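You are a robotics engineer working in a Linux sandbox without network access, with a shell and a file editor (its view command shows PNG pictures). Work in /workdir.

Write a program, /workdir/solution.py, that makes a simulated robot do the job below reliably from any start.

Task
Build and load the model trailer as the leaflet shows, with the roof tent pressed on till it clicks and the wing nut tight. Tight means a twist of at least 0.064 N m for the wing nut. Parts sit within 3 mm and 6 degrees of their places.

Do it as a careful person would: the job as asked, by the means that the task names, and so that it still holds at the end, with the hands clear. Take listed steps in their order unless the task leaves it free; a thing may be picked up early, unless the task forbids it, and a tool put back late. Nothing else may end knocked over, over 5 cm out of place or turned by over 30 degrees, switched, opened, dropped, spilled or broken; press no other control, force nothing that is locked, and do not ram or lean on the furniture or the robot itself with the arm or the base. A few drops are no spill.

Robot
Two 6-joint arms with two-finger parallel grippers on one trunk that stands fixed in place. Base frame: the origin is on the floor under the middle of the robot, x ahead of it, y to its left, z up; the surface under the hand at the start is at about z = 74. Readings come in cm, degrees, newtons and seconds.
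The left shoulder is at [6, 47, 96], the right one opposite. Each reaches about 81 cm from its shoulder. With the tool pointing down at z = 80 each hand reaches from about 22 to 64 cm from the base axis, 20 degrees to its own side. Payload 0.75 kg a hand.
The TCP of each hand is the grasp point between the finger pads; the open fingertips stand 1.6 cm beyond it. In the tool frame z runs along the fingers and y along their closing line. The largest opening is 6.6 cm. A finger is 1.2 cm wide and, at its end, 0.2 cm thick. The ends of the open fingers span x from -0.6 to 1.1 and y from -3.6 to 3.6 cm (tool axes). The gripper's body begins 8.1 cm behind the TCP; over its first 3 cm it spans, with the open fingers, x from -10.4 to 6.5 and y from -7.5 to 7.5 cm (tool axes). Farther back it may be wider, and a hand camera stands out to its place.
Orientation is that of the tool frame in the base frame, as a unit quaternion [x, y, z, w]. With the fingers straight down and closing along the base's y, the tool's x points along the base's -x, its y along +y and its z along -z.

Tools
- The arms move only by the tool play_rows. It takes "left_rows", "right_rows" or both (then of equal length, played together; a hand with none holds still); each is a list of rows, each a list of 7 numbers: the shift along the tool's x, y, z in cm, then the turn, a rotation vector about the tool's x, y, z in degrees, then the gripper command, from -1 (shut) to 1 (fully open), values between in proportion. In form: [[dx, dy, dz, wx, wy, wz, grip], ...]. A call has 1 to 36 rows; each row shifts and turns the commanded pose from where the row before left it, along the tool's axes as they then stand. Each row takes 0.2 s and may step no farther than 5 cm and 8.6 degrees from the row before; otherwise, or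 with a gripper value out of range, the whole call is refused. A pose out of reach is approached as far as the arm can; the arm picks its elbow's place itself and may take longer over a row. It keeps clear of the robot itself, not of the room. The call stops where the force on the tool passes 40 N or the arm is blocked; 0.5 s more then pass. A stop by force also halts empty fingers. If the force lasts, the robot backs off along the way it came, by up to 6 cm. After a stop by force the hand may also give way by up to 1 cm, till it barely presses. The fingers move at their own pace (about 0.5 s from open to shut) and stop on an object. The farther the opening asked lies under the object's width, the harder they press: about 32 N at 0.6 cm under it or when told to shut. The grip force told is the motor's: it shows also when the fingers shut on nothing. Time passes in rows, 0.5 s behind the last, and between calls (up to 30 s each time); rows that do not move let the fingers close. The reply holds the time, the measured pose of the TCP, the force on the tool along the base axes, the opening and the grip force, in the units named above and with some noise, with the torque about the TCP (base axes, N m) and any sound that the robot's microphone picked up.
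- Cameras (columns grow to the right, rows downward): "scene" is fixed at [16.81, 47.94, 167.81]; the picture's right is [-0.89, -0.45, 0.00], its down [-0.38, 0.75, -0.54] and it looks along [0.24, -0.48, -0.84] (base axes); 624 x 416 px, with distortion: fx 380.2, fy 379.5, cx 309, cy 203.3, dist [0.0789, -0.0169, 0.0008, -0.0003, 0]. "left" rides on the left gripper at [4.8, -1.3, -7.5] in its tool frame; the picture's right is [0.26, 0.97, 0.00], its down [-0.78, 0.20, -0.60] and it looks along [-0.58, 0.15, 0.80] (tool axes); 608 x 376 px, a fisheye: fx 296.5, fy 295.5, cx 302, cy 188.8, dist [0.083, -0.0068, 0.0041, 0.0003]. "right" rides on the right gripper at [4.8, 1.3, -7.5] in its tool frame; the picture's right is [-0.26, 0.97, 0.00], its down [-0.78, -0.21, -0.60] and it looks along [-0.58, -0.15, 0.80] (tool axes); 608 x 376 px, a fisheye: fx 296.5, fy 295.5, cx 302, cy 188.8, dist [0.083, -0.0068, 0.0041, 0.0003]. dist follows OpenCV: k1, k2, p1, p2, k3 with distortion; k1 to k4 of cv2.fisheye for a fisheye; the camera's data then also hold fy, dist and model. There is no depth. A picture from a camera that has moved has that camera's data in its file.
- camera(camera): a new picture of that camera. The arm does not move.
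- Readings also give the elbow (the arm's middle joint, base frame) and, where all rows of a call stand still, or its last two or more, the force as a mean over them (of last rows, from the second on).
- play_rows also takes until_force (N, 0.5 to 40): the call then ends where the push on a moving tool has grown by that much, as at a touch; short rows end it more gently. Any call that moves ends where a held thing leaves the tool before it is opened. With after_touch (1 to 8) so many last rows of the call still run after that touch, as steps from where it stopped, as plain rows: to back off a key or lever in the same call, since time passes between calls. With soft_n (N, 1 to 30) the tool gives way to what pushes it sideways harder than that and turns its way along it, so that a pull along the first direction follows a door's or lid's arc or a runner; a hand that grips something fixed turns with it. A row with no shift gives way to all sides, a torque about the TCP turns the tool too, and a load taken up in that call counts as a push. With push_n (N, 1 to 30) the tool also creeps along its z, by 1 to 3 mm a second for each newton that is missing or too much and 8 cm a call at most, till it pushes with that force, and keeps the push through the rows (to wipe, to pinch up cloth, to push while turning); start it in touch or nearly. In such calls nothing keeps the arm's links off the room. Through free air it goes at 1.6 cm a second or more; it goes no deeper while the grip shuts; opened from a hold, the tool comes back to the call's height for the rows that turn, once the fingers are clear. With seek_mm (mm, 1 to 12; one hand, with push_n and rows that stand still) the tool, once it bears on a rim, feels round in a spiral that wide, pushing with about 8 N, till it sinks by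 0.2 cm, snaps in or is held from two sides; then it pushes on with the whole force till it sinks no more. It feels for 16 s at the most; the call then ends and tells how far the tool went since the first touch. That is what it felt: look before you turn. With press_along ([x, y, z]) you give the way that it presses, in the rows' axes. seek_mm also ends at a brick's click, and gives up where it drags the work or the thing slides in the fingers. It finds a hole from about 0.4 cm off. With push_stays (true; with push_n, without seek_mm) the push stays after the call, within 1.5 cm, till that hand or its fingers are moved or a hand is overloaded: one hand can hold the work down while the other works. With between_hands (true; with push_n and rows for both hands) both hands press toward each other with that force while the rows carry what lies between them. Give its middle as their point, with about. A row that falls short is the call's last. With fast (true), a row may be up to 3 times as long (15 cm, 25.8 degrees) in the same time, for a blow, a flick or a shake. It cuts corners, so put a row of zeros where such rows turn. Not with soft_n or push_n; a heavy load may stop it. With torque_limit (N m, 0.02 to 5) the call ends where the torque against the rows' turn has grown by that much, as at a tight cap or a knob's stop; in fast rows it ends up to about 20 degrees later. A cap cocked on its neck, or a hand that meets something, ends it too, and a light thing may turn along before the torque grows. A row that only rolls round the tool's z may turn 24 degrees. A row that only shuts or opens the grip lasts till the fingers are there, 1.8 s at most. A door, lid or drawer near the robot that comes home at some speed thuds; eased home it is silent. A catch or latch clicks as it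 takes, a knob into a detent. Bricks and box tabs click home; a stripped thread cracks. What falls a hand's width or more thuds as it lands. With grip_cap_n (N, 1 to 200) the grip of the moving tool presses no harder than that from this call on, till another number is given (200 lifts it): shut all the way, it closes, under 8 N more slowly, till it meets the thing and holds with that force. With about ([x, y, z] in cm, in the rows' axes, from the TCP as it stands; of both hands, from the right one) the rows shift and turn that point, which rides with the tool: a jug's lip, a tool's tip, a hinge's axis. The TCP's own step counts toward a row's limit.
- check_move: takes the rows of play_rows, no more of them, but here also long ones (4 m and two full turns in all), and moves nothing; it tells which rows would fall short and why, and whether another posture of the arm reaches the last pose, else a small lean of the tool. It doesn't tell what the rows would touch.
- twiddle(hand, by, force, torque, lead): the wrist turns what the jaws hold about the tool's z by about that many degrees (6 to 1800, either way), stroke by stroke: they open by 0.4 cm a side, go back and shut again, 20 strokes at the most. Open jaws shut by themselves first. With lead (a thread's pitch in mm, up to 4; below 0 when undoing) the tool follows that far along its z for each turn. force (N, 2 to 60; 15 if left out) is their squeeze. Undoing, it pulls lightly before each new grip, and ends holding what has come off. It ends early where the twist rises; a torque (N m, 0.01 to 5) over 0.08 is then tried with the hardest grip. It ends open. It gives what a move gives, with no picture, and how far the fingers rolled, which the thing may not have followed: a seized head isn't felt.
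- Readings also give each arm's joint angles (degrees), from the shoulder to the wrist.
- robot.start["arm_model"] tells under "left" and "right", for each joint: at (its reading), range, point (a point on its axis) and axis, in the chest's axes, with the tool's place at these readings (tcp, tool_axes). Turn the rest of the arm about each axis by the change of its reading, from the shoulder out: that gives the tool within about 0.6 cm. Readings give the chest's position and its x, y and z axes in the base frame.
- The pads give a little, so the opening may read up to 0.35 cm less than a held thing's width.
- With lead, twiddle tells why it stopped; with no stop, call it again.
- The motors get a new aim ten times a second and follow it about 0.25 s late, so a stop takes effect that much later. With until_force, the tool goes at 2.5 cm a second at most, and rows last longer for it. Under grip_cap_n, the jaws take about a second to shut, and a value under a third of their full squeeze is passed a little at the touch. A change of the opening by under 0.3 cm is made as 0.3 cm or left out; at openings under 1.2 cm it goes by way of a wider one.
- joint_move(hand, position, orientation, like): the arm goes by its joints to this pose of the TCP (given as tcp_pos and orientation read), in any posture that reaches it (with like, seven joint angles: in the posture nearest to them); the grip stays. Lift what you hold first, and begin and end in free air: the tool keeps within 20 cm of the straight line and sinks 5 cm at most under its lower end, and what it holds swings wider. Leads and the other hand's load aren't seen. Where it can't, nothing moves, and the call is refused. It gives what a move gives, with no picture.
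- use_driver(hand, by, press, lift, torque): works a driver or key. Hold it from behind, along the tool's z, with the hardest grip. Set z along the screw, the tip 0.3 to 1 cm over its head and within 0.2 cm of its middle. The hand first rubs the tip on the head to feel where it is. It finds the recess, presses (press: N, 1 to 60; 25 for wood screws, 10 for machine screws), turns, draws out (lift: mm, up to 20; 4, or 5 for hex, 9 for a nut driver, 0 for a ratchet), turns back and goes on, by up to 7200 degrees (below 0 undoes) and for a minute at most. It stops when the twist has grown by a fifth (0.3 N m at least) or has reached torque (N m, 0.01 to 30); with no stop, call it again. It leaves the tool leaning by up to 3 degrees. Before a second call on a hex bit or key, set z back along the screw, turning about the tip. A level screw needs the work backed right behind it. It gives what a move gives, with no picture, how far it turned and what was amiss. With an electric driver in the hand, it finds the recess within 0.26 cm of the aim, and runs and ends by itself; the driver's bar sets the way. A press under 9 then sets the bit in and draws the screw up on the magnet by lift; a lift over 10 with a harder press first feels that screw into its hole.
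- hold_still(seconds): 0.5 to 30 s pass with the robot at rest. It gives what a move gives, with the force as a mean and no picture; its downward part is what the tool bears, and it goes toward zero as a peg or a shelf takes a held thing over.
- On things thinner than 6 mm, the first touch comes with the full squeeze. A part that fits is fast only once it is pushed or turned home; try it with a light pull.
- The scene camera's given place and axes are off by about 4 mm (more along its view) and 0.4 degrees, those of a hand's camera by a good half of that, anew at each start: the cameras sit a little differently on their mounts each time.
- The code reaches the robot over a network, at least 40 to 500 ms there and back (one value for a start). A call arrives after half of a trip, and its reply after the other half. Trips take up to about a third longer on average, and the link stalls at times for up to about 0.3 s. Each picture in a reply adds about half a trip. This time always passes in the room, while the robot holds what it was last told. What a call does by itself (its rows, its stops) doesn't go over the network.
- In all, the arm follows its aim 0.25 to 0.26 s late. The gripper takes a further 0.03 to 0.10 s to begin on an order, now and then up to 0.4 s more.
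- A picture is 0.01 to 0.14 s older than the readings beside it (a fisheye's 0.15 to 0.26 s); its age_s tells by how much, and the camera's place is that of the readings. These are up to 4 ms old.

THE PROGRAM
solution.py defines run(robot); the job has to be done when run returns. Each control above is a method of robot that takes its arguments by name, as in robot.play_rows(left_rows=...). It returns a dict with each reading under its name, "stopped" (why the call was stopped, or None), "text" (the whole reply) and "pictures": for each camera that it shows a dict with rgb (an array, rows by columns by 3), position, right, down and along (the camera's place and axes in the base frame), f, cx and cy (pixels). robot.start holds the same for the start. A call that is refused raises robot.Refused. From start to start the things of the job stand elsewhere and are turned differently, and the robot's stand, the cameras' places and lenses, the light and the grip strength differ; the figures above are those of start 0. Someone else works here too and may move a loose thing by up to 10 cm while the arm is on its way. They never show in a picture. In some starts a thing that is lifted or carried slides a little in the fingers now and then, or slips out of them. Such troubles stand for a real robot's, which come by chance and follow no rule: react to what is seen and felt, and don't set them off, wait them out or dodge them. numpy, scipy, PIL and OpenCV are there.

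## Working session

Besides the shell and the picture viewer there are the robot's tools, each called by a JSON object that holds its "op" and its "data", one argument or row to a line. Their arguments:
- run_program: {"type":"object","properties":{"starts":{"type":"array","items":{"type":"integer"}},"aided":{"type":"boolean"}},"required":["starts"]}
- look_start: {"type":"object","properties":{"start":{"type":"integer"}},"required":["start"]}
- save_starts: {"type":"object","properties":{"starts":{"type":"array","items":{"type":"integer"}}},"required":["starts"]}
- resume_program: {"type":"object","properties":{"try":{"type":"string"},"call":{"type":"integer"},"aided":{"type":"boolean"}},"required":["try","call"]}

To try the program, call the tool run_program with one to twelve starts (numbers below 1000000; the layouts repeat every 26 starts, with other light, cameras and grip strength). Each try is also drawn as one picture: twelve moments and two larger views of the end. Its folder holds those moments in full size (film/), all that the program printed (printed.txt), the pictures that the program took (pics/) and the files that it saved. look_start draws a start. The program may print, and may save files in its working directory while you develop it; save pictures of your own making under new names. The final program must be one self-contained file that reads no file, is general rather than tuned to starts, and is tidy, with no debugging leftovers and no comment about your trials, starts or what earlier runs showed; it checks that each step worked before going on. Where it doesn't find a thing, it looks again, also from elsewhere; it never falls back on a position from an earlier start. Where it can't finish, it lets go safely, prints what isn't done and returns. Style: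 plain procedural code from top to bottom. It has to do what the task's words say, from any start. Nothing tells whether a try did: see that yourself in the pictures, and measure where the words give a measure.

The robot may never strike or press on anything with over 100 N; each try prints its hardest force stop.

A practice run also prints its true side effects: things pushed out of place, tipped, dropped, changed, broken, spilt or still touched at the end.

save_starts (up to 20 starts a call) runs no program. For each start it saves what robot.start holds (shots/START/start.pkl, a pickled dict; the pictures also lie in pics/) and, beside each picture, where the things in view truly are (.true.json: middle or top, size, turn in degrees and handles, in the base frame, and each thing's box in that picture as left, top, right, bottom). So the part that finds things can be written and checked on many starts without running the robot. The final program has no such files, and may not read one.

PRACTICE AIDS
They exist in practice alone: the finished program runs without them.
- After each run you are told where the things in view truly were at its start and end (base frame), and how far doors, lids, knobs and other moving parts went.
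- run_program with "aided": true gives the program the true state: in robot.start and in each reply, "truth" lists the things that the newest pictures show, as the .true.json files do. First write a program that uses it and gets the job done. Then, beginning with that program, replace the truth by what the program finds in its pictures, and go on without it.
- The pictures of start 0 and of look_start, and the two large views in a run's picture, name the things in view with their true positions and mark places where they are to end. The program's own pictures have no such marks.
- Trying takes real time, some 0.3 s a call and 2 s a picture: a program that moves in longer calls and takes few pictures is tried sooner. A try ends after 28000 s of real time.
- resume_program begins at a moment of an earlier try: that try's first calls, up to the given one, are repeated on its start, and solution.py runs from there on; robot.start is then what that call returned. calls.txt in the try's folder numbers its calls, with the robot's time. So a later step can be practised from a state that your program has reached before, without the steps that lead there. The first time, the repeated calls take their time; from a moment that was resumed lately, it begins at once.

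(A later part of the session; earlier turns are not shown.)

```bash
cd /workdir; ls; ls src dev; wc -l src/*; cp -r src dev/src_v9; cat src/75_insert.py
```

```text
build.py
dev
lay.py
pics
runs
shots
solution.py
src
start0
v
dev:
__pycache__
all_0.pkl
all_1.pkl
all_11.pkl
all_12.pkl
all_13.pkl
all_15.pkl
all_16.pkl
all_17.pkl
all_18.pkl
all_19.pkl
all_2.pkl
all_20.pkl
all_22.pkl
all_24.pkl
all_25.pkl
all_3.pkl
all_4.pkl
all_5.pkl
all_6.pkl
all_7.pkl
all_8.pkl
all_9.pkl
ba5.pkl
ba5b.pkl
ba5c.pkl
bias.py
body.py
body2.py
body3.py
c1.py
c2.py
calib1.py
cam.py
cams5.pkl
col.pkl
col.py
cover.py
d1.py
d2.py
d3.py
dab.py
drv.py
e1.py
edge1.py
f1.py
f2.py
found_1.pkl
found_11.pkl
found_12.pkl
found_16.pkl
found_17.pkl
found_2.pkl
found_20.pkl
found_22.pkl
found_25.pkl
found_5.pkl
found_7.pkl
found_8.pkl
fz.py
g1.py
h1.py
h2.py
ins.py
ins2.py
jan.py
jd.py
jd2.py
jd3.py
jd4.py
jn.py
jx.py
kin.py
lib.py
lint.py
map1.py
meas.py
mem.py
mkjobs.py
models_new.py
multi.py
n1.py
ov.py
p1.txt
p2.txt
plan1.pkl
plan1.py
plan2.py
plan3.py
plan4.py
plan5.py
pv.py
q.py
q1.py
q2.py
q3.py
q4.py
q5.py
q6.py
r1.py
r2.py
r3.py
r4.py
r5.py
rays.txt
resurvey.py
rs1.txt
rs2.txt
s1.py
say.py
seq.py
sfm1.pkl
sfm1.py
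sfm2.pkl
sfm2.py
sheet.py
src_v1
src_v2
src_v3
src_v4
src_v5
src_v6
src_v7
src_v8
st.py
t1.py
t10.py
t11.py
t12.py
t13.py
t14.py
t15.py
t16.py
t2.py
t3.py
t4.py
t5.py
t6.py
t7.py
t8.py
t9.py
tail.py
tstat.py
tune.py
tune_a.py
tune_b.py
tune_c.py
tune_d.py
tune_e.py
tune_f.py
v171.py
v2.py
w1.py
w2.py
x_body.py
x_dab.py
x_drop.py
x_far.py
x_fine.py
x_ins.py
x_joint.py
x_joint2.py
x_nut.py
x_steps.py
x_survey.py
x_survey2.py
x_wheel.py
z.py

src:
10_geometry.py
20_shapes.py
25_models.py
30_vision.py
40_arms.py
45_space.py
50_sight.py
55_find.py
60_plan.py
70_hands.py
75_insert.py
78_check.py
80_steps.py
90_job.py
   111 src/10_geometry.py
    94 src/20_shapes.py
   171 src/25_models.py
   179 src/30_vision.py
   177 src/40_arms.py
   127 src/45_space.py
   133 src/50_sight.py
   391 src/55_find.py
   281 src/60_plan.py
   375 src/70_hands.py
   259 src/75_insert.py
    78 src/78_check.py
   237 src/80_steps.py
    93 src/90_job.py
  2706 total
# ---------------------------------------------------------------------------------------------
# Fitting a held part into its seat, with the idle hand's camera as a witness from the side.
# ---------------------------------------------------------------------------------------------
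PEGGED = ("side", "end", "hoop", "rack")
GATES = {  # the heights over its seat at which a part can catch on the way in; pockets take a part at 0.5
    "mudguard": [1.06], "bottle": [0.65], "side": [1.1], "end": [1.1], "hoop": [2.72, 1.1], "rack": [1.0],
    "wheel": [3.03, 1.9], "tent": [0.35], "nut": [0.78]}
SLACK = {"side": 0.6, "end": 0.6, "hoop": 0.6, "rack": 0.5, "wheel": 0.45, "tent": 0.25, "nut": 0.19}  # else 0.35
ENTERED = {  # the heights over its seat under which a part is past its last gate; 0.33 in a pocket
    "mudguard": 0.83, "bottle": 0.42, "side": 0.65, "end": 0.65, "hoop": 0.65, "rack": 0.55, "nut": 1.1}
NUDGES = [radius * turn(2, angle)[:2, 0] for radius, angles in
          ((0, (0, 0, 0, 0, 0)), (0.13, (0, 180, 90, 270)), (0, (0, 0)), (0.22, (30, 210, 90, 270, 150, 330)),
           (0.34, (0, 180, 90, 270, 45, 225, 135, 315))) for angle in angles]
SWAYS = [share * nudge for share in (1, 1, 1.4) for nudge in NUDGES[-8:]]
NEW_POSTS = (1, 4, 10)  # the attempts at which the witness takes a new post


def feet_of(part):
    points = part["skin"]
    return points[points[:, 2] < points[:, 2].min() + 0.3] * ((0, 0, 1) if part["kind"] in ("wheel", "nut") else 1)


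def misses(part, pose, place):
    """How far a part's lowest points lie from their places: the most sideways, and the most upward."""
    miss = carry(inverse(place) @ pose, feet_of(part)) - feet_of(part)
    return np.linalg.norm(miss[:, :2], axis=1).max(), miss[:, 2].max()


def load_doubt(job, hand):
    """The doubt about a held part's pose over the trailer, as long as only its own hand has seen it."""
    part, pads = job["arms"][hand]["load"], tool_pose(job, hand) @ frame(FINGERTIP)
    return part["doubt"] + spinless(part, seen_from(part["pose"], pads, spread(0.08, 0.06, 0.12, 1.8, 1.0, 0.5)))


def foot_doubt(job, hand, joints):
    """How far off sideways the held part's feet might still be after a picture by the witness at these joint angles."""
    part, witness = job["arms"][hand]["load"], other_hand(hand)
    read = joints - job["arms"][witness]["offsets"]
    view = aim_view(job, {"lens": job["lenses"][witness], "by": witness, "read": read, "width": WIDE_OPEN})
    index = visible_edges(view, part["shape"], part["pose"], holder_blockers(job, hand) + blockers(job, part))
    _, normals, weights, motion = project_edges(view, part["shape"], part["pose"], index)
    rows = np.einsum("ni,nij->nj", normals, motion)
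    doubt = np.linalg.inv(rows.T * weights @ rows / 4 + np.linalg.inv(load_doubt(job, hand) + 1e-8 * np.eye(6)))
    return max(np.sqrt(np.trace(seen_from(frame(foot), np.eye(4), doubt)[:2, :2])) for foot in feet_of(part)[::3])


def post_witness(job, hand, seat):
    """Takes the idle hand to where it best sees the held part over its seat, but not where it has been before."""
    def apart(joints):
        return holder.query(limb_points(job, witness, joints))[0].min()

    witness, part = other_hand(hand), job["arms"][hand]["load"]
    arm = job["arms"][witness]
    if not arm["parked"]:
        park(job, witness)
    tools = (tool_pose(job, hand), carrying_pose(job, hand, job["trailer"]["pose"] @ seat))
    holder = KDTree(np.vstack([limb_points(job, hand, arm_joints(hand, tool)) for tool in tools]))
    space, fingers = height_map(job), finger_points(job, WIDE_OPEN)[::3]
    rolls = np.array([turn(2, spin) @ turn(1, dip) @ frame(-arm["mount"][:3, 3])
                      for spin in range(0, 360, 20) for dip in (20, 32)])
    posts = []
    for bearing, slope, distance in product(range(0, 360, 15), (15, 27, 39, 51), (18, 22, 27)):
        eye = backed(flat(*part["pose"][:3, 3], bearing) @ turn(1, 90 + slope), distance)
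        costs = strain(witness, eye @ rolls)
        for k in np.argsort(costs)[:min(10, np.isfinite(costs).sum())]:
            pose = eye @ rolls[k]
            joints = arm_joints(witness, pose)
            if clearance(job, space, raised(pose, -1), fingers) == 3 and apart(joints) > 4.5:
                known = sum(np.exp(-(np.linalg.norm(eye[:3, 2] - line) / 0.5) ** 2) for line in arm["posts"])
                posts.append((foot_doubt(job, hand, joints) / 0.015 + costs[k] + 2 * known, pose, eye[:3, 2]))
                break
    for _, pose, line in sorted(posts, key=lambda post: post[0])[:25]:
        path = travel_path(job, witness, pose)
        if all(apart(joints) > 3.5 for joints in path):
            trace("  POST", len(posts), _, strain(witness, pose), line, np.linalg.norm(pose[:3, 3] - part["pose"][:3, 3]))
            arm.update(parked=False, opening=WIDE_OPEN, posts=arm["posts"] + [line])
            follow(job, witness, path)
            return


def sight_across(job, hand, carrier):
    """Lets the witness look at how the held part stands to the trailer, and corrects the hold by that."""
    arm, trailer = job["arms"][hand], job["trailer"]
    part, base, doubt = arm["load"], trailer["pose"], load_doubt(job, hand)
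    relative, view = inverse(base) @ part["pose"], take_view(job, other_hand(hand))
    if sight_trailer(job, view, carrier, 0.2):
        guess, others = trailer["pose"] @ relative, blockers(job, part)
        fit, wider = (fit_pose(view, part["shape"], guess, doubt * k, others) for k in (1, 9))
        fit = wider if wider["match"] > fit["match"] + 0.08 else fit
        for guess in lengthwise(part, guess) if fit["match"] < 0.68 and part["kind"] in ("side", "end") else ():
            slid = fit_pose(view, part["shape"], guess, 9 * doubt, others)
            fit = slid if slid["match"] > max(0.75, fit["match"] + 0.1) else fit
        trace("   across", fit is wider, fit["match"], fit["count"], to_twist(inverse(trailer["pose"] @ relative) @ fit["pose"]))
        shown(view, part["shape"], fit, "across " + part["name"])
        if fit["match"] > FOUND and fit["count"] > 10:
            relative = inverse(trailer["pose"]) @ fit["pose"]
    move_trailer(job, base)
    part["pose"], arm["hold"] = base @ relative, inverse(tool_pose(job, hand)) @ base @ relative


def sight_both(job, hand, carrier):
    """Looks again at the held part and the trailer under it. False if the part isn't seen."""
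    view = look(job, hand)
    if not (holding(job, hand) and sight_load(job, view)):
        return False
    sight_trailer(job, view, carrier, 0.1)
    if not job["arms"][other_hand(hand)]["parked"]:
        sight_across(job, hand, carrier)
    return True


def height_over(job, hand, place):
    return (inverse(place) @ held_pose(job, hand))[2, 3]


def hover(job, hand, aim, height):
    """Brings the held part to rest so high over its aim, coming down afresh till it hangs true."""
    for attempt in range(5):
        if attempt:
            glide(job, hand, carrying_pose(job, hand, aim, height + 0.5), 0.7)
        settle(job, hand, carrying_pose(job, hand, aim, height), 0.07, 2)
        aside, high = misses(job["arms"][hand]["load"], held_pose(job, hand), raised(aim, height))
        if aside < 0.08 + 0.01 * attempt and abs(high) < 0.25:
            break
    trace("  ready", attempt, aside, to_twist(inverse(aim) @ held_pose(job, hand)))


def lower(job, hand, aim, top, bottom):
    """Lowers the held part from one height over its aim to another by short steps. False as soon as it is blocked."""
    hover(job, hand, aim, top)
    for height in np.linspace(top, bottom, int((top - bottom) / 0.55) + 2)[1:]:
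        glide(job, hand, carrying_pose(job, hand, aim, height), 0.3, free=False)
        trace("  lowered", height, to_twist(inverse(aim) @ held_pose(job, hand)), job["reply"][hand + "_wrist_force"])
        if not holding(job, hand) or height_over(job, hand, aim) > height + 0.45 or bearing_on(job, hand, 15):
            return False
    return True


def work_down(job, hand, aim):
    """Works the held wheel down the stud. Where it catches it is swayed, for lifting it could lift the rack."""
    sways, sway, height = iter(SWAYS), np.zeros(2), height_over(job, hand, aim)
    while sway is not None and height > 0.4 and holding(job, hand):
        glide(job, hand, carrying_pose(job, hand, aim @ frame((*sway, 0)), height - 0.55), 0.3, free=False)
        last, height = height, height_over(job, hand, aim)
        trace("  worked", height, sway, job["reply"][hand + "_wrist_force"])
        sway = next(sways, None) if last - height < 0.12 else sway / 2
    if holding(job, hand):
        glide(job, hand, carrying_pose(job, hand, aim, max(height - 0.55, -0.15)), 0.3, free=False)


def clicked(job, part):
    return part["kind"] == "tent" and job["snaps"] > 0


def press_home(job, hand):
    """Presses the held tent straight down, harder and harder. True if it has clicked.
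    The fingers may slide down it, so the hand eases off where it is: going back up would lift the rack."""
    start = job["arms"][hand]["aim"]
    for depth in np.arange(0.6, 4.5, 0.35):
        if not play(job, hand, [raised(start, -depth)] * 3) or bearing_on(job, hand, 18 if job["snaps"] else 30):
            break
        trace("  pressing", depth, job["snaps"], job["reply"][hand + "_wrist_force"])
    trace("  pressed", depth, job["snaps"], job["reply"][hand + "_wrist_force"])
    relax(job, hand)
    return job["snaps"] > 0


def in_reach(job, hand, seat):
    """Whether the hand still has its part and can bring it to the mouth of its seat, as it now lies in the fingers."""
    if not holding(job, hand):
        return False
    mouth = raised(job["trailer"]["pose"] @ seat, GATES.get(job["arms"][hand]["load"]["kind"], [0.5])[-1])
    return gap(carrying_pose(job, hand, mouth) @ job["arms"][hand]["hold"], mouth)[0] < 0.1


def lower_in(job, hand, seat, carrier, heights, nudge):
    """Lowers the held part into its seat, with a look at each of the heights and at the end.
    True if it has gone in, False if it hasn't, None if it is out of sight or its seat out of reach."""
    part, trailer = job["arms"][hand]["load"], job["trailer"]
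    settle(job, hand, carrying_pose(job, hand, trailer["pose"] @ seat, heights[0]), 0.1, 2)
    for top, bottom in zip(heights, heights[1:] + [LET_GO.get(part["kind"], 0) - 0.15]):
        if not (sight_both(job, hand, carrier) and in_reach(job, hand, seat)):
            return None
        trace("  over", top, to_twist(inverse(trailer["pose"] @ seat) @ part["pose"]))
        if top < heights[0] and height_over(job, hand, trailer["pose"] @ seat) > top + 0.45:
            return False
        if part["kind"] == "wheel" and top == heights[-1]:
            work_down(job, hand, trailer["pose"] @ seat)
            return True
        if not lower(job, hand, trailer["pose"] @ seat @ frame((*nudge, 0)), top - 0.15, bottom) and top > heights[-1]:
            return False
    if not sight_both(job, hand, carrier):
        return None
    aside, high = misses(part, part["pose"], trailer["pose"] @ seat)
    trace("  in?", aside, high, to_twist(inverse(trailer["pose"] @ seat) @ part["pose"]))
    entered = aside < SLACK.get(part["kind"], 0.35) and high < ENTERED.get(part["kind"], 0.33)
    return press_home(job, hand) if part["kind"] == "tent" and (entered or job["snaps"]) else entered


def bring_over(job, hand, seat, carrier, height):
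    """Carries the held part over its seat and sights both. False if one of them is lost or the seat out of reach."""
    for _ in range(2):
        if not (in_reach(job, hand, seat) and carry_to(job, hand, job["trailer"]["pose"] @ seat, height)):
            break
        view = look(job, hand)
        sight_load(job, view)
        if sight_trailer(job, view, carrier, 0.4):
            if not in_reach(job, hand, seat):
                break
            settle(job, hand, carrying_pose(job, hand, job["trailer"]["pose"] @ seat, height - 0.3), 0.4, 1)
            return True
        if not search_trailer(job, hand):
            break
    return False


def insert(job, hand, seat, carrier):
    """Takes the held part to its seat on the trailer and lowers it in. False if it didn't go in."""
    part, trailer, witness = job["arms"][hand]["load"], job["trailer"], other_hand(hand)
    clear = -0.15 - headroom(height_map(job, [part["name"]])[2], carry(trailer["pose"] @ seat, part["skin"]))
    heights = [gate + 0.45 for gate in GATES.get(part["kind"], [0.5])]
    heights = [clear] + heights if clear > heights[0] + 0.6 else [max(clear, heights[0])] + heights[1:]
    job["arms"][witness]["posts"], job["snaps"], outcomes, first = [], 0, [], 0
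    if not bring_over(job, hand, seat, carrier, heights[0] + 1.5):
        return False
    for attempt, nudge in enumerate(NUDGES if part["kind"] in PEGGED else NUDGES[:12]):
        if attempt + (part["kind"] in PEGGED) in NEW_POSTS:
            settle(job, hand, carrying_pose(job, hand, trailer["pose"] @ seat, heights[first]), 0.1, 2)
            post_witness(job, hand, seat)
        outcomes.append(lower_in(job, hand, seat, carrier, heights[first:], nudge))
        if outcomes[-1] or clicked(job, part) or not in_reach(job, hand, seat):
            break
        trace("  MISSED", part["name"], outcomes[-1])
        first = max(0, sum(height > height_over(job, hand, trailer["pose"] @ seat) + 0.1 for height in heights) - 1)
        glide(job, hand, carrying_pose(job, hand, trailer["pose"] @ seat, heights[first] + 0.25), 0.5, free=False)
        if outcomes[-2:] == [None, None]:
            break
    if not job["arms"][witness]["parked"]:
        park(job, witness)
    return (outcomes[-1] or clicked(job, part)) and holding(job, hand)


def put_back(job, hand):
    """Returns the held part to where it was taken from. False if it is lost on the way."""
    part, source = job["arms"][hand]["load"], job["arms"][hand]["source"]
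    if not in_holder(job, {**part, "pose": source}):
        return set_down(job, hand, source)
    for nudge in NUDGES[3:] if carry_to(job, hand, source, 2.0) else ():
        settle(job, hand, carrying_pose(job, hand, source, 1.7), 0.1, 2)
        view = look(job, hand)
        sight_load(job, view)
        holder = sight_stock(job, view, part)
        aim = (source if holder is None else holder) @ frame((*nudge, 0))
        if lower(job, hand, aim, 1.4, -0.15) or not holding(job, hand):
            break
    if not holding(job, hand):
        return False
    let_go(job, hand, PLAY_TO_TAKE)
    return True
```

```bash
cd /workdir; cat src/80_steps.py
```

```text
# ---------------------------------------------------------------------------------------------
# The steps of the job.
# ---------------------------------------------------------------------------------------------
STANDS = list(product((0, -3, -4.3, -5.2, -5.7, -6, -6.4), (0, -1, -2, -3, -3.6, -5), (10, 5, 0, -10, -20, -27)))
WINGS, WINGS_FREE, WINGS_GRIP = 3.02, 5.2, frame((0, 0, 2.36)) @ turn(2, 90) @ turn(1, 180)
AMPLE_TWIST, BEYOND_REACH = 0.13, 12


def reach_costs(job, stands, steps):
    """For each of some steps and each stand of the trailer: how hard the step's place is to reach."""
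    table, space = np.zeros((len(steps), len(stands))), height_map(job)
    for row, (kind, _, place) in zip(table, steps):
        part, seat = named(job, kind)[0], raised(flat(*place), LET_GO.get(kind, 0))
        costs = seat_costs(np.array(stands) @ seat, part)
        for k in np.flatnonzero(np.isfinite(costs).any((0, 1))):
            costs[..., k] += cramping(job, space, part, job["trailer"]["pose"] @ seat, k, PLAY_TO_LEAVE)
        row += np.minimum(BEYOND_REACH, costs[:, 1].min(1) if part["name"] in HOLDERS else costs.min((1, 2)))
    return table


def best_stand(job, steps, later):
    """The free pose near its home in which the trailer is easiest to work on, also if it ends a little short of it.
    None if it may stay where it is."""
    here, points = level_trailer(job), job["trailer"]["skin"]
    move_trailer(job, here)
    stands = np.array([here] + [frame((x, y, 0)) @ job["home"] @ turn(2, yaw) for x, y, yaw in STANDS])
    costs = 0.8 * reach_costs(job, stands, steps) + 0.2 * reach_costs(job, frame((0.7, 0, 0)) @ stands, steps)
    costs = costs.sum(0) + 0.3 * reach_costs(job, stands, later).sum(0)
    costs[1:] += [0.8 + 0.02 * abs(yaw) + 0.5 * (np.hypot(x, y) > 4.8) for x, y, yaw in STANDS]
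    space = height_map(job, [thing["name"] for thing in on_trailer(job)])
    shadow = points * (1, 1, 0) + (0, 0, 2.5 - DECK_HEIGHT)
    for k in np.argsort(costs):
        way = [blend(here, stands[k], share) for share in (1, 0.7, 0.4)]
        free = all(headroom(space[1], carry(raised(pose, 0.5), points)) > 0 and headroom(space[3], carry(pose, shadow)) > 0
                   for pose in way)
        if k == 0 or (free and trailer_grasp(job, stands[k])):
            trace("stand", k and STANDS[k - 1], costs[k], costs[0])
            return stands[k] if k else None


def trailer_grasp(job, stand):
    """A hand, its grasp in the trailer's frame and the width there: at a bracket, or later on the near side
    panel, at the point that has farthest to go. Pushing is preferred, for a pull can jam the near wheel."""
    panels = [thing for thing in named(job, "side") if thing["seat"] is not None and thing["seat"][0, 3] < 0]
    handle = panels[0] if panels else job["trailer"]
    grasps, space = handle["grasps"], height_map(job, [handle["name"]])
    poses = [handle["pose"], stand @ handle["seat"]]
    start, end = (carry(pose, grasps["poses"][:, :3, 3]) for pose in poses)
    costs = hold_costs(poses, handle).sum(0)[1] - grasps["costs"] / 2
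    costs -= np.linalg.norm(end - start, axis=1) + 0.5 * np.maximum(0, end[:, 0] - start[:, 0])
    for k in np.argsort(costs)[:np.isfinite(costs).sum()]:
        if clearance(job, space, handle["pose"] @ grasps["poses"][k], finger_points(job, grasps["widths"][k] + 0.9)) > 1:
            return "right", handle["seat"] @ grasps["poses"][k], grasps["widths"][k]
    return None


def draw_trailer(job, stand, steps):
    """Slides the trailer over the board to a stand, so nearly that the places of some steps are as well in reach.
    The grip gives a little, so a second draw aims past the stand."""
    trailer, past = job["trailer"], 0
    for attempt in range(4):
        distance, angle = gap(level_trailer(job), stand)
        here, there = reach_costs(job, [frame((0.4, 0, 0)) @ level_trailer(job), stand], steps).T
        near = distance < 0.6 + 0.2 * attempt and angle < 3 + attempt
        handle = trailer_grasp(job, stand)
        trace("DRAW", distance, angle, to_twist(inverse(stand) @ trailer["pose"]), handle and handle[1][:3, 3], handle and 180 - tilt_of(handle[1]), here, there)
        if handle is None or (near and (distance < 0.25 or np.all(here < there + BEYOND_REACH / 2))):
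            return
        hand, grasp, width = handle
        job["arms"][hand]["opening"] = WIDE_OPEN
        travel(job, hand, reachable(hand, backed_clear(job, height_map(job), trailer["pose"] @ grasp, 9)))
        if not sight_trailer(job, look(job, hand), "trailer", 0.4):
            search_trailer(job, hand)
            continue
        set_opening(job, hand, width + 0.9)
        glide(job, hand, backed(trailer["pose"] @ grasp, 3.2), 1.5)
        if not (sight_trailer(job, look(job, hand), "trailer", 0.1) and close_on(job, hand, trailer["pose"] @ grasp, width)):
            continue
        hold = inverse(tool_pose(job, hand)) @ level_trailer(job)
        aim, past = blend(level_trailer(job), stand, 1 + past / max(1, distance, angle / 6)), 0.4
        glide(job, hand, aim @ inverse(hold), 0.7, free=False)
        short = aim @ inverse(tool_pose(job, hand) @ hold) @ aim
        trace("  short", to_twist(inverse(stand) @ tool_pose(job, hand) @ hold), job["reply"][hand + "_wrist_force"])
        if gap(short, aim)[0] < 1.5:
            glide(job, hand, flat(*short[:2, 3], stand[2, 3], yaw_of(short)) @ inverse(hold), 0.7, free=False)
        trace("  drawn", to_twist(inverse(stand) @ tool_pose(job, hand) @ hold), job["arms"][hand]["width"], job["reply"][hand + "_wrist_force"])
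        move_trailer(job, tool_pose(job, hand) @ hold)
        relax(job, hand)
        set_opening(job, hand, width + 0.8)
        withdraw(job, hand, 10)
        if not sight_trailer(job, look(job, hand), "trailer", 0.8):
            search_trailer(job, hand)


def roll(job, hand, angle, step, **options):
    """Rolls the tool about its own axis. False if that was stopped."""
    aim, count = job["arms"][hand]["aim"], int(abs(angle) / step) + 1
    return play(job, hand, [aim @ turn(2, angle * (k + 1) / count) for k in range(count)], **options)


def tighten(job, hand, friction):
    """Turns the nut on by small steps. True once its twist is ample, or it pries the fingers round."""
    arm, twists = job["arms"][hand], []
    for _ in range(14):
        play(job, hand, [arm["aim"] @ turn(2, 1.5)] * 3)
        twists.append(job["reply"][hand + "_torque"][2] - friction)
        trace("  twist", twists[-1], arm["width"], arm["read"][5])
        if len(twists) > 1 and (np.mean(twists[-2:]) > AMPLE_TWIST or arm["width"] < arm["held"] - 0.06):
            return True
    return False


def on_stud(job, nut, place):
    local = inverse(job["trailer"]["pose"] @ place) @ nut["pose"]
    return np.hypot(*local[:2, 3]) < 0.45 and -0.4 < local[2, 3] < 1.1 and tilt_of(local) < 15


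def centred(job, nut, place, share):
    """The nut's pose, set upright and moved this share of the way to the stud's axis."""
    local = inverse(job["trailer"]["pose"] @ place) @ nut["pose"]
    return job["trailer"]["pose"] @ place @ flat(*local[:2, 3] * (1 - share), np.clip(local[2, 3], 0.05, 0.6), yaw_of(local))


def wings_grasp(hand, pose):
    """The grasp on the nut's wings that leaves the wrist room to turn it on."""
    grasps = (pose @ turn(2, flip) @ WINGS_GRIP for flip in (0, 180))
    return min(grasps, key=lambda grasp: abs(arm_joints(hand, grasp)[5] + 65))


def screw_down(job, hand, nut, place):
    """With the open fingers round the nut, runs it down by half turns and tightens it. False if it doesn't come tight."""
    arm, frictions, tight = job["arms"][hand], [job["reply"][hand + "_torque"][2]], False
    for _ in range(18):
        roll(job, hand, -180 * np.floor((arm["read"][5] + 150) / 180), 8)
        nut["pose"], view = centred(job, nut, place, 1), look(job, hand)
        sight_trailer(job, view, "rack", 0.1)
        seen = sight(job, view, nut, 0.15, 3)
        trace("  stroke", seen, (inverse(job["trailer"]["pose"] @ place) @ nut["pose"])[:3, 3], arm["read"][5], frictions[-1], job["reply"]["time"])
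        if seen and not on_stud(job, nut, place):
            break
        nut["pose"] = centred(job, nut, place, 0.5 if seen else 1)
        settle(job, hand, wings_grasp(hand, nut["pose"]), 0.1, 2)
        set_opening(job, hand, 0)
        trace("   regrip", arm["width"], to_twist(inverse(wings_grasp(hand, nut["pose"])) @ tool_pose(job, hand)))
        gripped = abs(arm["width"] - WINGS) < 0.35
        arm.update(hold=inverse(tool_pose(job, hand)) @ nut["pose"], held=arm["width"])
        if gripped and not roll(job, hand, 150 - arm["read"][5], 6, torque_limit=0.06):
            tight = tighten(job, hand, np.clip(np.median(frictions), 0, 0.1))
        nut["pose"] = held_pose(job, hand)
        frictions.append(job["reply"][hand + "_torque"][2])
        set_opening(job, hand, WINGS_FREE)
        if tight or not gripped:
            break
    nut["pose"] = centred(job, nut, place, 1)
    withdraw(job, hand)
    return tight


def fasten(job, hand, place):
    """Starts the held nut on the stud and screws it down. Gives its seat, or None if it isn't tight there."""
    arm, trailer, nut = job["arms"][hand], job["trailer"], job["arms"][hand]["load"]
    roll(job, hand, 150 - arm["read"][5], 8)
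    nut["pose"], arm["load"] = held_pose(job, hand), None
    set_opening(job, hand, WINGS_FREE)
    for attempt in range(4):
        if attempt:
            grasp = wings_grasp(hand, centred(job, nut, place, 1))
            travel(job, hand, backed(grasp, 4))
            set_opening(job, hand, WINGS_FREE)
            glide(job, hand, backed(grasp, 0.5), 0.7)
        tight = screw_down(job, hand, nut, place)
        seat = place @ turn(2, yaw_of(inverse(trailer["pose"] @ place) @ nut["pose"]))
        if sits(job, hand, nut, seat, "rack") and tight:
            return seat
        if nut["pose"] is None or not on_stud(job, nut, place):
            break
    return None


def put_on(job, move, part, place, carrier):
    """Puts the held part into its seat and leaves it there. Gives that seat, or None if it doesn't sit there."""
    hand, trailer = move["hand"], job["trailer"]
    seat = raised(inverse(level_trailer(job)) @ move["goal"], -LET_GO.get(part["kind"], 0))
    if part["kind"] == "nut":
        seats = np.array(likenesses(part, place))
        seat = seats[np.abs(arm_joints(hand, trailer["pose"] @ seats @ move["grasp"])[:, 5] + 135).argmin()]
    entered = insert(job, hand, seat, carrier)
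    if not entered and part["kind"] in PEGGED and holding(job, hand):
        entered = insert(job, hand, seat, carrier)
    if not holding(job, hand):
        withdraw(job, hand)
        if clicked(job, part):
            part["pose"] = trailer["pose"] @ seat
        elif gap(part["pose"], trailer["pose"] @ seat)[0] > 4 or part["kind"] in ("tent", "nut"):
            search(job, part)
            return None
    elif not entered:
        trace("INSERT FAILED")
        part["failed"].append((hand, move["grasp"]))
        if not put_back(job, hand):
            search(job, part)
        return None
    elif part["kind"] == "nut":
        return fasten(job, hand, place)
    else:
        let_go(job, hand, PLAY_TO_LEAVE)
    return seat if clicked(job, part) or sits(job, hand, part, seat, carrier) else None


def fit_part(job, kind, carrier, place):
    """Brings a part of this kind to its place. False if that can't be done."""
    trailer, place = job["trailer"], flat(*place)
    loose = [part for part in named(job, kind) if part["seat"] is None]
    part = min(loose, key=lambda part: np.inf if part["pose"] is None else gap(part["pose"], trailer["pose"] @ place)[0])
    for _ in range(10):
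        if (part["pose"] is None and not search(job, part)) or (kind == "nut" and on_stud(job, part, place)):
            return False
        move_trailer(job, level_trailer(job))
        move = plan_move(job, part, likenesses(part, trailer["pose"] @ raised(place, LET_GO.get(kind, 0))))
        if move is None and not drag_free(job, part):
            trace("NO PLAN", part["name"])
            return False
        trace("MOVE", part["name"], *((move["hand"], move["then"] == "seat", move["width"], "lean", 180 - tilt_of(part["pose"] @ move["grasp"]), 180 - tilt_of(move["goal"] @ move["grasp"]), move["grasp"][:3, 3], move["goal"][:3, 3], job["reply"]["time"]) if move else ("none", False)))
        if move is None or not take(job, part, move):
            continue
        while move["then"] not in ("seat", "rest") and hand_over(job, move):
            move = move["then"]
        hand = move["hand"]
        if move["then"] == "seat":
            part["seat"] = put_on(job, move, part, place, carrier)
        elif not holding(job, hand):
            search(job, part)
        elif not (set_down(job, hand, move["goal"]) if move["then"] == "rest" else put_back(job, hand)):
            search(job, part)
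        if part["seat"] is not None:
            return True
    return False
```

```bash
cd /workdir; cat src/90_job.py; cat src/78_check.py
```

```text
# ---------------------------------------------------------------------------------------------
# The job.
# ---------------------------------------------------------------------------------------------
MODELS = {"board": board_model, "trailer": trailer_model, "mudguard": mudguard_model, "tank": tank_model,
          "cooler": cooler_model, "chest": chest_model, "can": can_model, "bottle": bottle_model,
          "side": side_model, "end": end_model, "hoop": hoop_model, "rack": rack_model, "wheel": wheel_model,
          "tent": tent_model, "nut": nut_model}
STEPS = (  # the leaflet: each part, what carries it, and its place on the trailer (x, y, z, yaw)
    ("mudguard", "trailer", (8, -1, -1.8, 90)), ("mudguard", "trailer", (-8, -1, -1.8, 90)),
    ("tank", "trailer", (0, 5.6, 0, 0)), ("cooler", "trailer", (0, 0, 0, 0)), ("chest", "trailer", (0, -5.6, 0, 0)),
    ("can", "trailer", (2.7, 12.7, -0.6, 90)), ("can", "trailer", (-2.7, 12.7, -0.6, 90)),
    ("bottle", "trailer", (0, 15, -0.6, 0)),
    ("side", "trailer", (5.6, 0, 0, 90)), ("side", "trailer", (-5.6, 0, 0, 90)),
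    ("end", "trailer", (0, 9.4, 0, 0)), ("end", "trailer", (0, -9.4, 0, 0)),
    ("hoop", "trailer", (0, 9.4, 0, 0)), ("hoop", "trailer", (0, -9.4, 0, 0)),
    ("rack", "hoop", (0, 0, 7.33, 0)),
    ("wheel", "rack", (0, -5.22, 7.75, 0)), ("tent", "rack", (0, 3.7, 7.8, 90)),
    ("nut", "rack", (0, -5.22, 10.0, 0)))
STAGES = {0: 1, 1: 10, 10: 14, 14: 18}  # the steps before which the trailer may be drawn, and the next such step
CHECKS = {11, 13, 17}  # the steps after which the trailer is looked over


def new_job(robot):
    job = {"robot": robot, "reply": robot.start, "gripper": gripper_model(), "things": [], "snaps": 0,
           "lenses": robot.start["pictures"],
           "arms": {hand: new_arm(robot.start, hand) for hand in HANDS}}
    for kind, model in MODELS.items():
        shape = make_shape(*model(), 0.6 if kind == "board" else 0.3)
        points = None if kind == "board" else skin(shape["solids"], 0.5)
        grasps = grasps_of(kind, points) if kind in GRIPS else None
        for number in range(2 if kind in ("mudguard", "can", "side", "end", "hoop") else 1):
            job["things"].append({"name": f"{kind} {number + 1}", "kind": kind, "shape": shape, "skin": points,
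                                  "grasps": grasps, "pose": None, "failed": [], "seat": None})
    job["board"], job["trailer"] = job["things"][:2]
    job["trailer"]["seat"] = np.eye(4)
    for hand in HANDS:
        job["arms"][hand]["mount"] = measure_mount(job, hand, robot.start["pictures"][hand])
    return job


def undone(job):
    """The numbers of the steps whose parts aren't at their places."""
    return [number for number, (kind, _, place) in enumerate(STEPS)
            if not any(part["seat"] is not None and gap(part["seat"], flat(*place))[0] < 1 for part in named(job, kind))]


def make_room(job, number):
    """Draws the trailer to a handier stand, if a stage begins with this step or its place is beyond reach."""
    now = [STEPS[k] for k in undone(job) if k < STAGES.get(number, number + 1)]
    if number in STAGES or reach_costs(job, [level_trailer(job)], now).max() == BEYOND_REACH:
        stand = best_stand(job, now, [STEPS[k] for k in undone(job)[len(now):]])
        if stand is not None:
            draw_trailer(job, stand, now)


def build(job):
    """Takes the steps in their order, till one of them can't be done."""
    checks = set(CHECKS)
    while undone(job):
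        number = undone(job)[0]
        checkpoint(job, number)
        make_room(job, number)
        if not fit_part(job, *STEPS[number]):
            return
        if number in checks:
            checks.remove(number)
            inspect(job)
    checkpoint(job, len(STEPS))


def finish(job):
    """Puts back what is still held, takes both hands away and tells what is left undone."""
    for hand, arm in job["arms"].items():
        if holding(job, hand):
            put_back(job, hand)
        arm["opening"] = WIDE_OPEN
        park(job, hand)
    left = [STEPS[number][0] for number in undone(job)]
    print("Not done: " + ", ".join(left) if left else "The trailer is built: the tent clicked and the wing nut is tight.")


def run(robot):
    job = new_job(robot)
    try:
        views = survey(job) or survey(job)
        if views:
            find_parts(job, views)
            views.clear()
            job["home"] = job["trailer"]["pose"]
            build(job)
    except robot.Refused as refusal:
        print("A move was refused:", refusal)
    finish(job)
# ---------------------------------------------------------------------------------------------
# Checking that parts sit at their seats. A lean hardly shows from above, so it takes several sides.
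# ---------------------------------------------------------------------------------------------
OUTER = ("mudguard", "can", "bottle")  # the parts that the rack doesn't cover


def aim_by_trailer(job, view, carrier):
    """Aims a view so that it shows the trailer where it is believed to be. False if it doesn't show it."""
    base = job["trailer"]["pose"]
    seen = sight_trailer(job, view, carrier, 0.2)
    view["camera"] = base @ inverse(job["trailer"]["pose"]) @ view["camera"]
    move_trailer(job, base)
    return seen


def support(job, part, pose, views):
    """The share of a part's edges that some views bear out at a pose."""
    doubt, others = doubt_about(part, pose, 0.06, 0.7), blockers(job, part)
    fits = [refine_pose(view, part["shape"], pose, pose, doubt, others) for view in views]
    return sum(fit["count"] for fit in fits) / (3 + sum(fit["edges"] for fit in fits))


def seat_evidence(job, part, place, views, *guesses):
    """How well some views bear out that a part sits at its place, how well that it is off it, and its pose then."""
    on, off = [support(job, part, place, views)], [(0, None)]
    for view, guess in product(views, (place, *guesses)):
        pose = fit_pose(view, part["shape"], guess, doubt_about(part, guess, 0.3, 6), blockers(job, part))["pose"]
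        aside, high = misses(part, pose, place)
        miss = max(aside * min(1, 0.35 / SLACK.get(part["kind"], 0.35)), high)
        if miss < 0.2:
            on.append(support(job, part, pose, views))
        elif miss > 0.3:
            off.append((support(job, part, pose, views), pose))
    return max(on), *max(off, key=lambda entry: entry[0])


def borne_out(part, on, off, margin):
    return on > max(FOUND if part["kind"] == "nut" else SEEN, off - margin)


def sits(job, hand, part, seat, carrier):
    """Looks from two or more sides whether a part sits at its seat. If it doesn't, its pose is found anew."""
    place, views, on, off = job["trailer"]["pose"] @ seat, [], 0, 0
    for view in chain([look(job, hand)], views_round(job, hand, carry(place, part["skin"].mean(0)), 17)):
        if aim_by_trailer(job, view, carrier) and len(visible_edges(view, part["shape"], place, blockers(job, part))) > 15:
            views.append(view)
            on, off, pose = seat_evidence(job, part, place, views, part["pose"])
            trace("  seated?", len(views), on, off, pose is not None and to_twist(inverse(place) @ pose))
            if len(views) > 1 and (on > max(SEEN, off) + 0.05 or off > max(SEEN, on) + 0.1):
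                break
    if borne_out(part, on, off, 0.04):
        return True
    trace("  NOT SEATED", part["name"])
    if off > SEEN:
        part["pose"] = pose
    else:
        search(job, part)
    return False


def inspect(job):
    """Looks the trailer over. A part that has shifted, as a closer look bears out, no longer counts as fitted."""
    move_trailer(job, level_trailer(job))
    covered = named(job, "rack")[0]["seat"] is not None
    views = [view for hand, y in (("left", 10), ("right", -2))
             for view in views_round(job, hand, carry(job["trailer"]["pose"], (0, y, 2)), 21)
             if aim_by_trailer(job, view, "trailer")]
    for part in [part for part in on_trailer(job)[1:] if part["kind"] in OUTER or not covered]:
        middle = carry(part["pose"], part["skin"].mean(0))
        near = best_views(job, part, middle, views, 3)
        on, off, _ = seat_evidence(job, part, part["pose"], near)
        trace("  inspected", part["name"], len(near), on, off)
        if near and not borne_out(part, on, off, 0.12):
            trace("  SUSPECT", part["name"])
            seat, part["seat"] = part["seat"], None
            part["seat"] = seat if sits(job, nearer_hand(middle), part, seat, "trailer") else None
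```

```bash
cd /workdir; awk '/CHECKPOINT 17 /,/INSERT FAILED/' runs/032_start187/trace.txt | cut -c1-220 | head -80; grep -n "def carrying_pose" -A14 src/70_hands.py src/60_plan.py src/40_arms.py | head -60
```

```text
[1418] CHECKPOINT 17 time 2484.20 real 3388.78
[1418]   plan 5.32 [2, 0] 0
[1418] MOVE nut 1 left False 3.02 lean 0.77 0.00 [0.   0.1  2.76] [36.86  0.32 73.97] 2484.20
[1421]    sight nut 1 0.77 50.45 [ 0.06  0.01 -0.07  1.21 -0.22  0.49]
[1424]    sight nut 1 0.73 55.53 [-0.02  0.03  0.04 -0.67 -0.06  0.35]
[1428]    in [-0.03  0.02 -0.01 -0.05  0.11  0.2 ]
[1429]    shut 2.89 3.02 33.30
[1432]    load nut 1 0.65 46.72 [-0.03  0.01 -0.07  0.01 -0.08  0.44]
[1434]    down [ 0.04 -0.22 -0.09 -0.44 -0.21 -0.09]
[1438]   plan 0.82 [0] 0
[1438] MOVE nut 1 right True 3.02 lean 0.00 0.00 [0.   0.1  2.11] [ 52.42 -14.99  91.51] 2523.20
[1441]    sight nut 1 0.68 45.71 [-0.18 -0.25 -0.09 -0.54  1.05 -0.27]
[1444]    sight nut 1 0.82 63.99 [-0.03  0.05  0.02 -0.53 -0.15  0.01]
[1446]    in [ 0.09 -0.05 -0.02  0.04  0.25  0.05]
[1447]    shut 2.89 3.02 32.90
[1450]    load nut 1 0.62 44.33 [-0.03 -0.01 -0.01  0.59  0.08 -0.14]
[1450]    trailer 0.59 777.77 [ 0.14 -0.08  0.14  0.15  0.07 -0.01]
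[1450]     carrier 0.71 403.66 [ 0.01  0.02  0.    0.09 -0.05 -0.03]
[1454]    load nut 1 0.70 50.45 [-0.01  0.    0.04  0.49  0.59  0.23]
[1454]    trailer 0.61 832.75 [-0.02 -0.01  0.01 -0.07 -0.01 -0.06]
[1454]     carrier 0.76 460.20 [ 0.01  0.02 -0.01  0.24 -0.12 -0.08]
[1454]   over 1.23 [ 0.   -0.11  1.04 -0.73 -0.13 -0.09]
[1462]   ready 2 0.04 [ 0.03 -0.04  1.2  -0.12 -0.25 -0.17]
[1463]   lowered 0.69 [-0.02 -0.07  0.96 -0.16 -0.15 -0.1 ] [12.1, 7.9, 3.4]
[1464]   lowered 0.30 [ 0.04 -0.08  0.66 -0.25 -0.24 -0.05] [3.4, 2.3, 1.6]
[1465]    load nut 1 0.67 48.31 [ 0.   -0.03 -0.03  0.41  0.86 -0.77]
[1465]    trailer 0.51 671.32 [-0.05  0.11  0.07 -0.91  0.53  0.24]
[1465]     carrier 0.58 341.35 [-0.03  0.03 -0.02  0.13  0.16 -0.09]
[1465]   in? 0.21 0.57 [-0.19  0.05  0.57 -1.97 -1.22  0.58]
[1465] INSERT FAILED
src/70_hands.py:258:def carrying_pose(job, hand, pose, height=0.0):
src/70_hands.py-259-    """The tool's pose that brings the held part to a pose, or so high over it."""
src/70_hands.py-260-    return within_reach(hand, raised(pose, height) @ inverse(job["arms"][hand]["hold"]), FULL_REACH)
src/70_hands.py-261-
src/70_hands.py-262-
src/70_hands.py-263-def carry_to(job, hand, pose, height):
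src/70_hands.py-264-    """Draws the held part from under any overhang, lifts it and takes it over a pose. False if it is lost on the way."""
src/70_hands.py-265-    shift = way_out(job, job["arms"][hand]["load"])
src/70_hands.py-266-    if shift is not None:
src/70_hands.py-267-        trace("  OUT", shift)
src/70_hands.py-268-        glide(job, hand, raised(tool_pose(job, hand), 0.5), 0.5, free=False)
src/70_hands.py-269-        glide(job, hand, frame(1.2 * shift) @ tool_pose(job, hand), 0.7, free=False)
src/70_hands.py-270-    glide(job, hand, reachable(hand, raised(tool_pose(job, hand), 1.8)), 0.6, free=False)
src/70_hands.py-271-    for _ in range(3):
src/70_hands.py-272-        if not holding(job, hand) or travel(job, hand, carrying_pose(job, hand, pose, height)):
```

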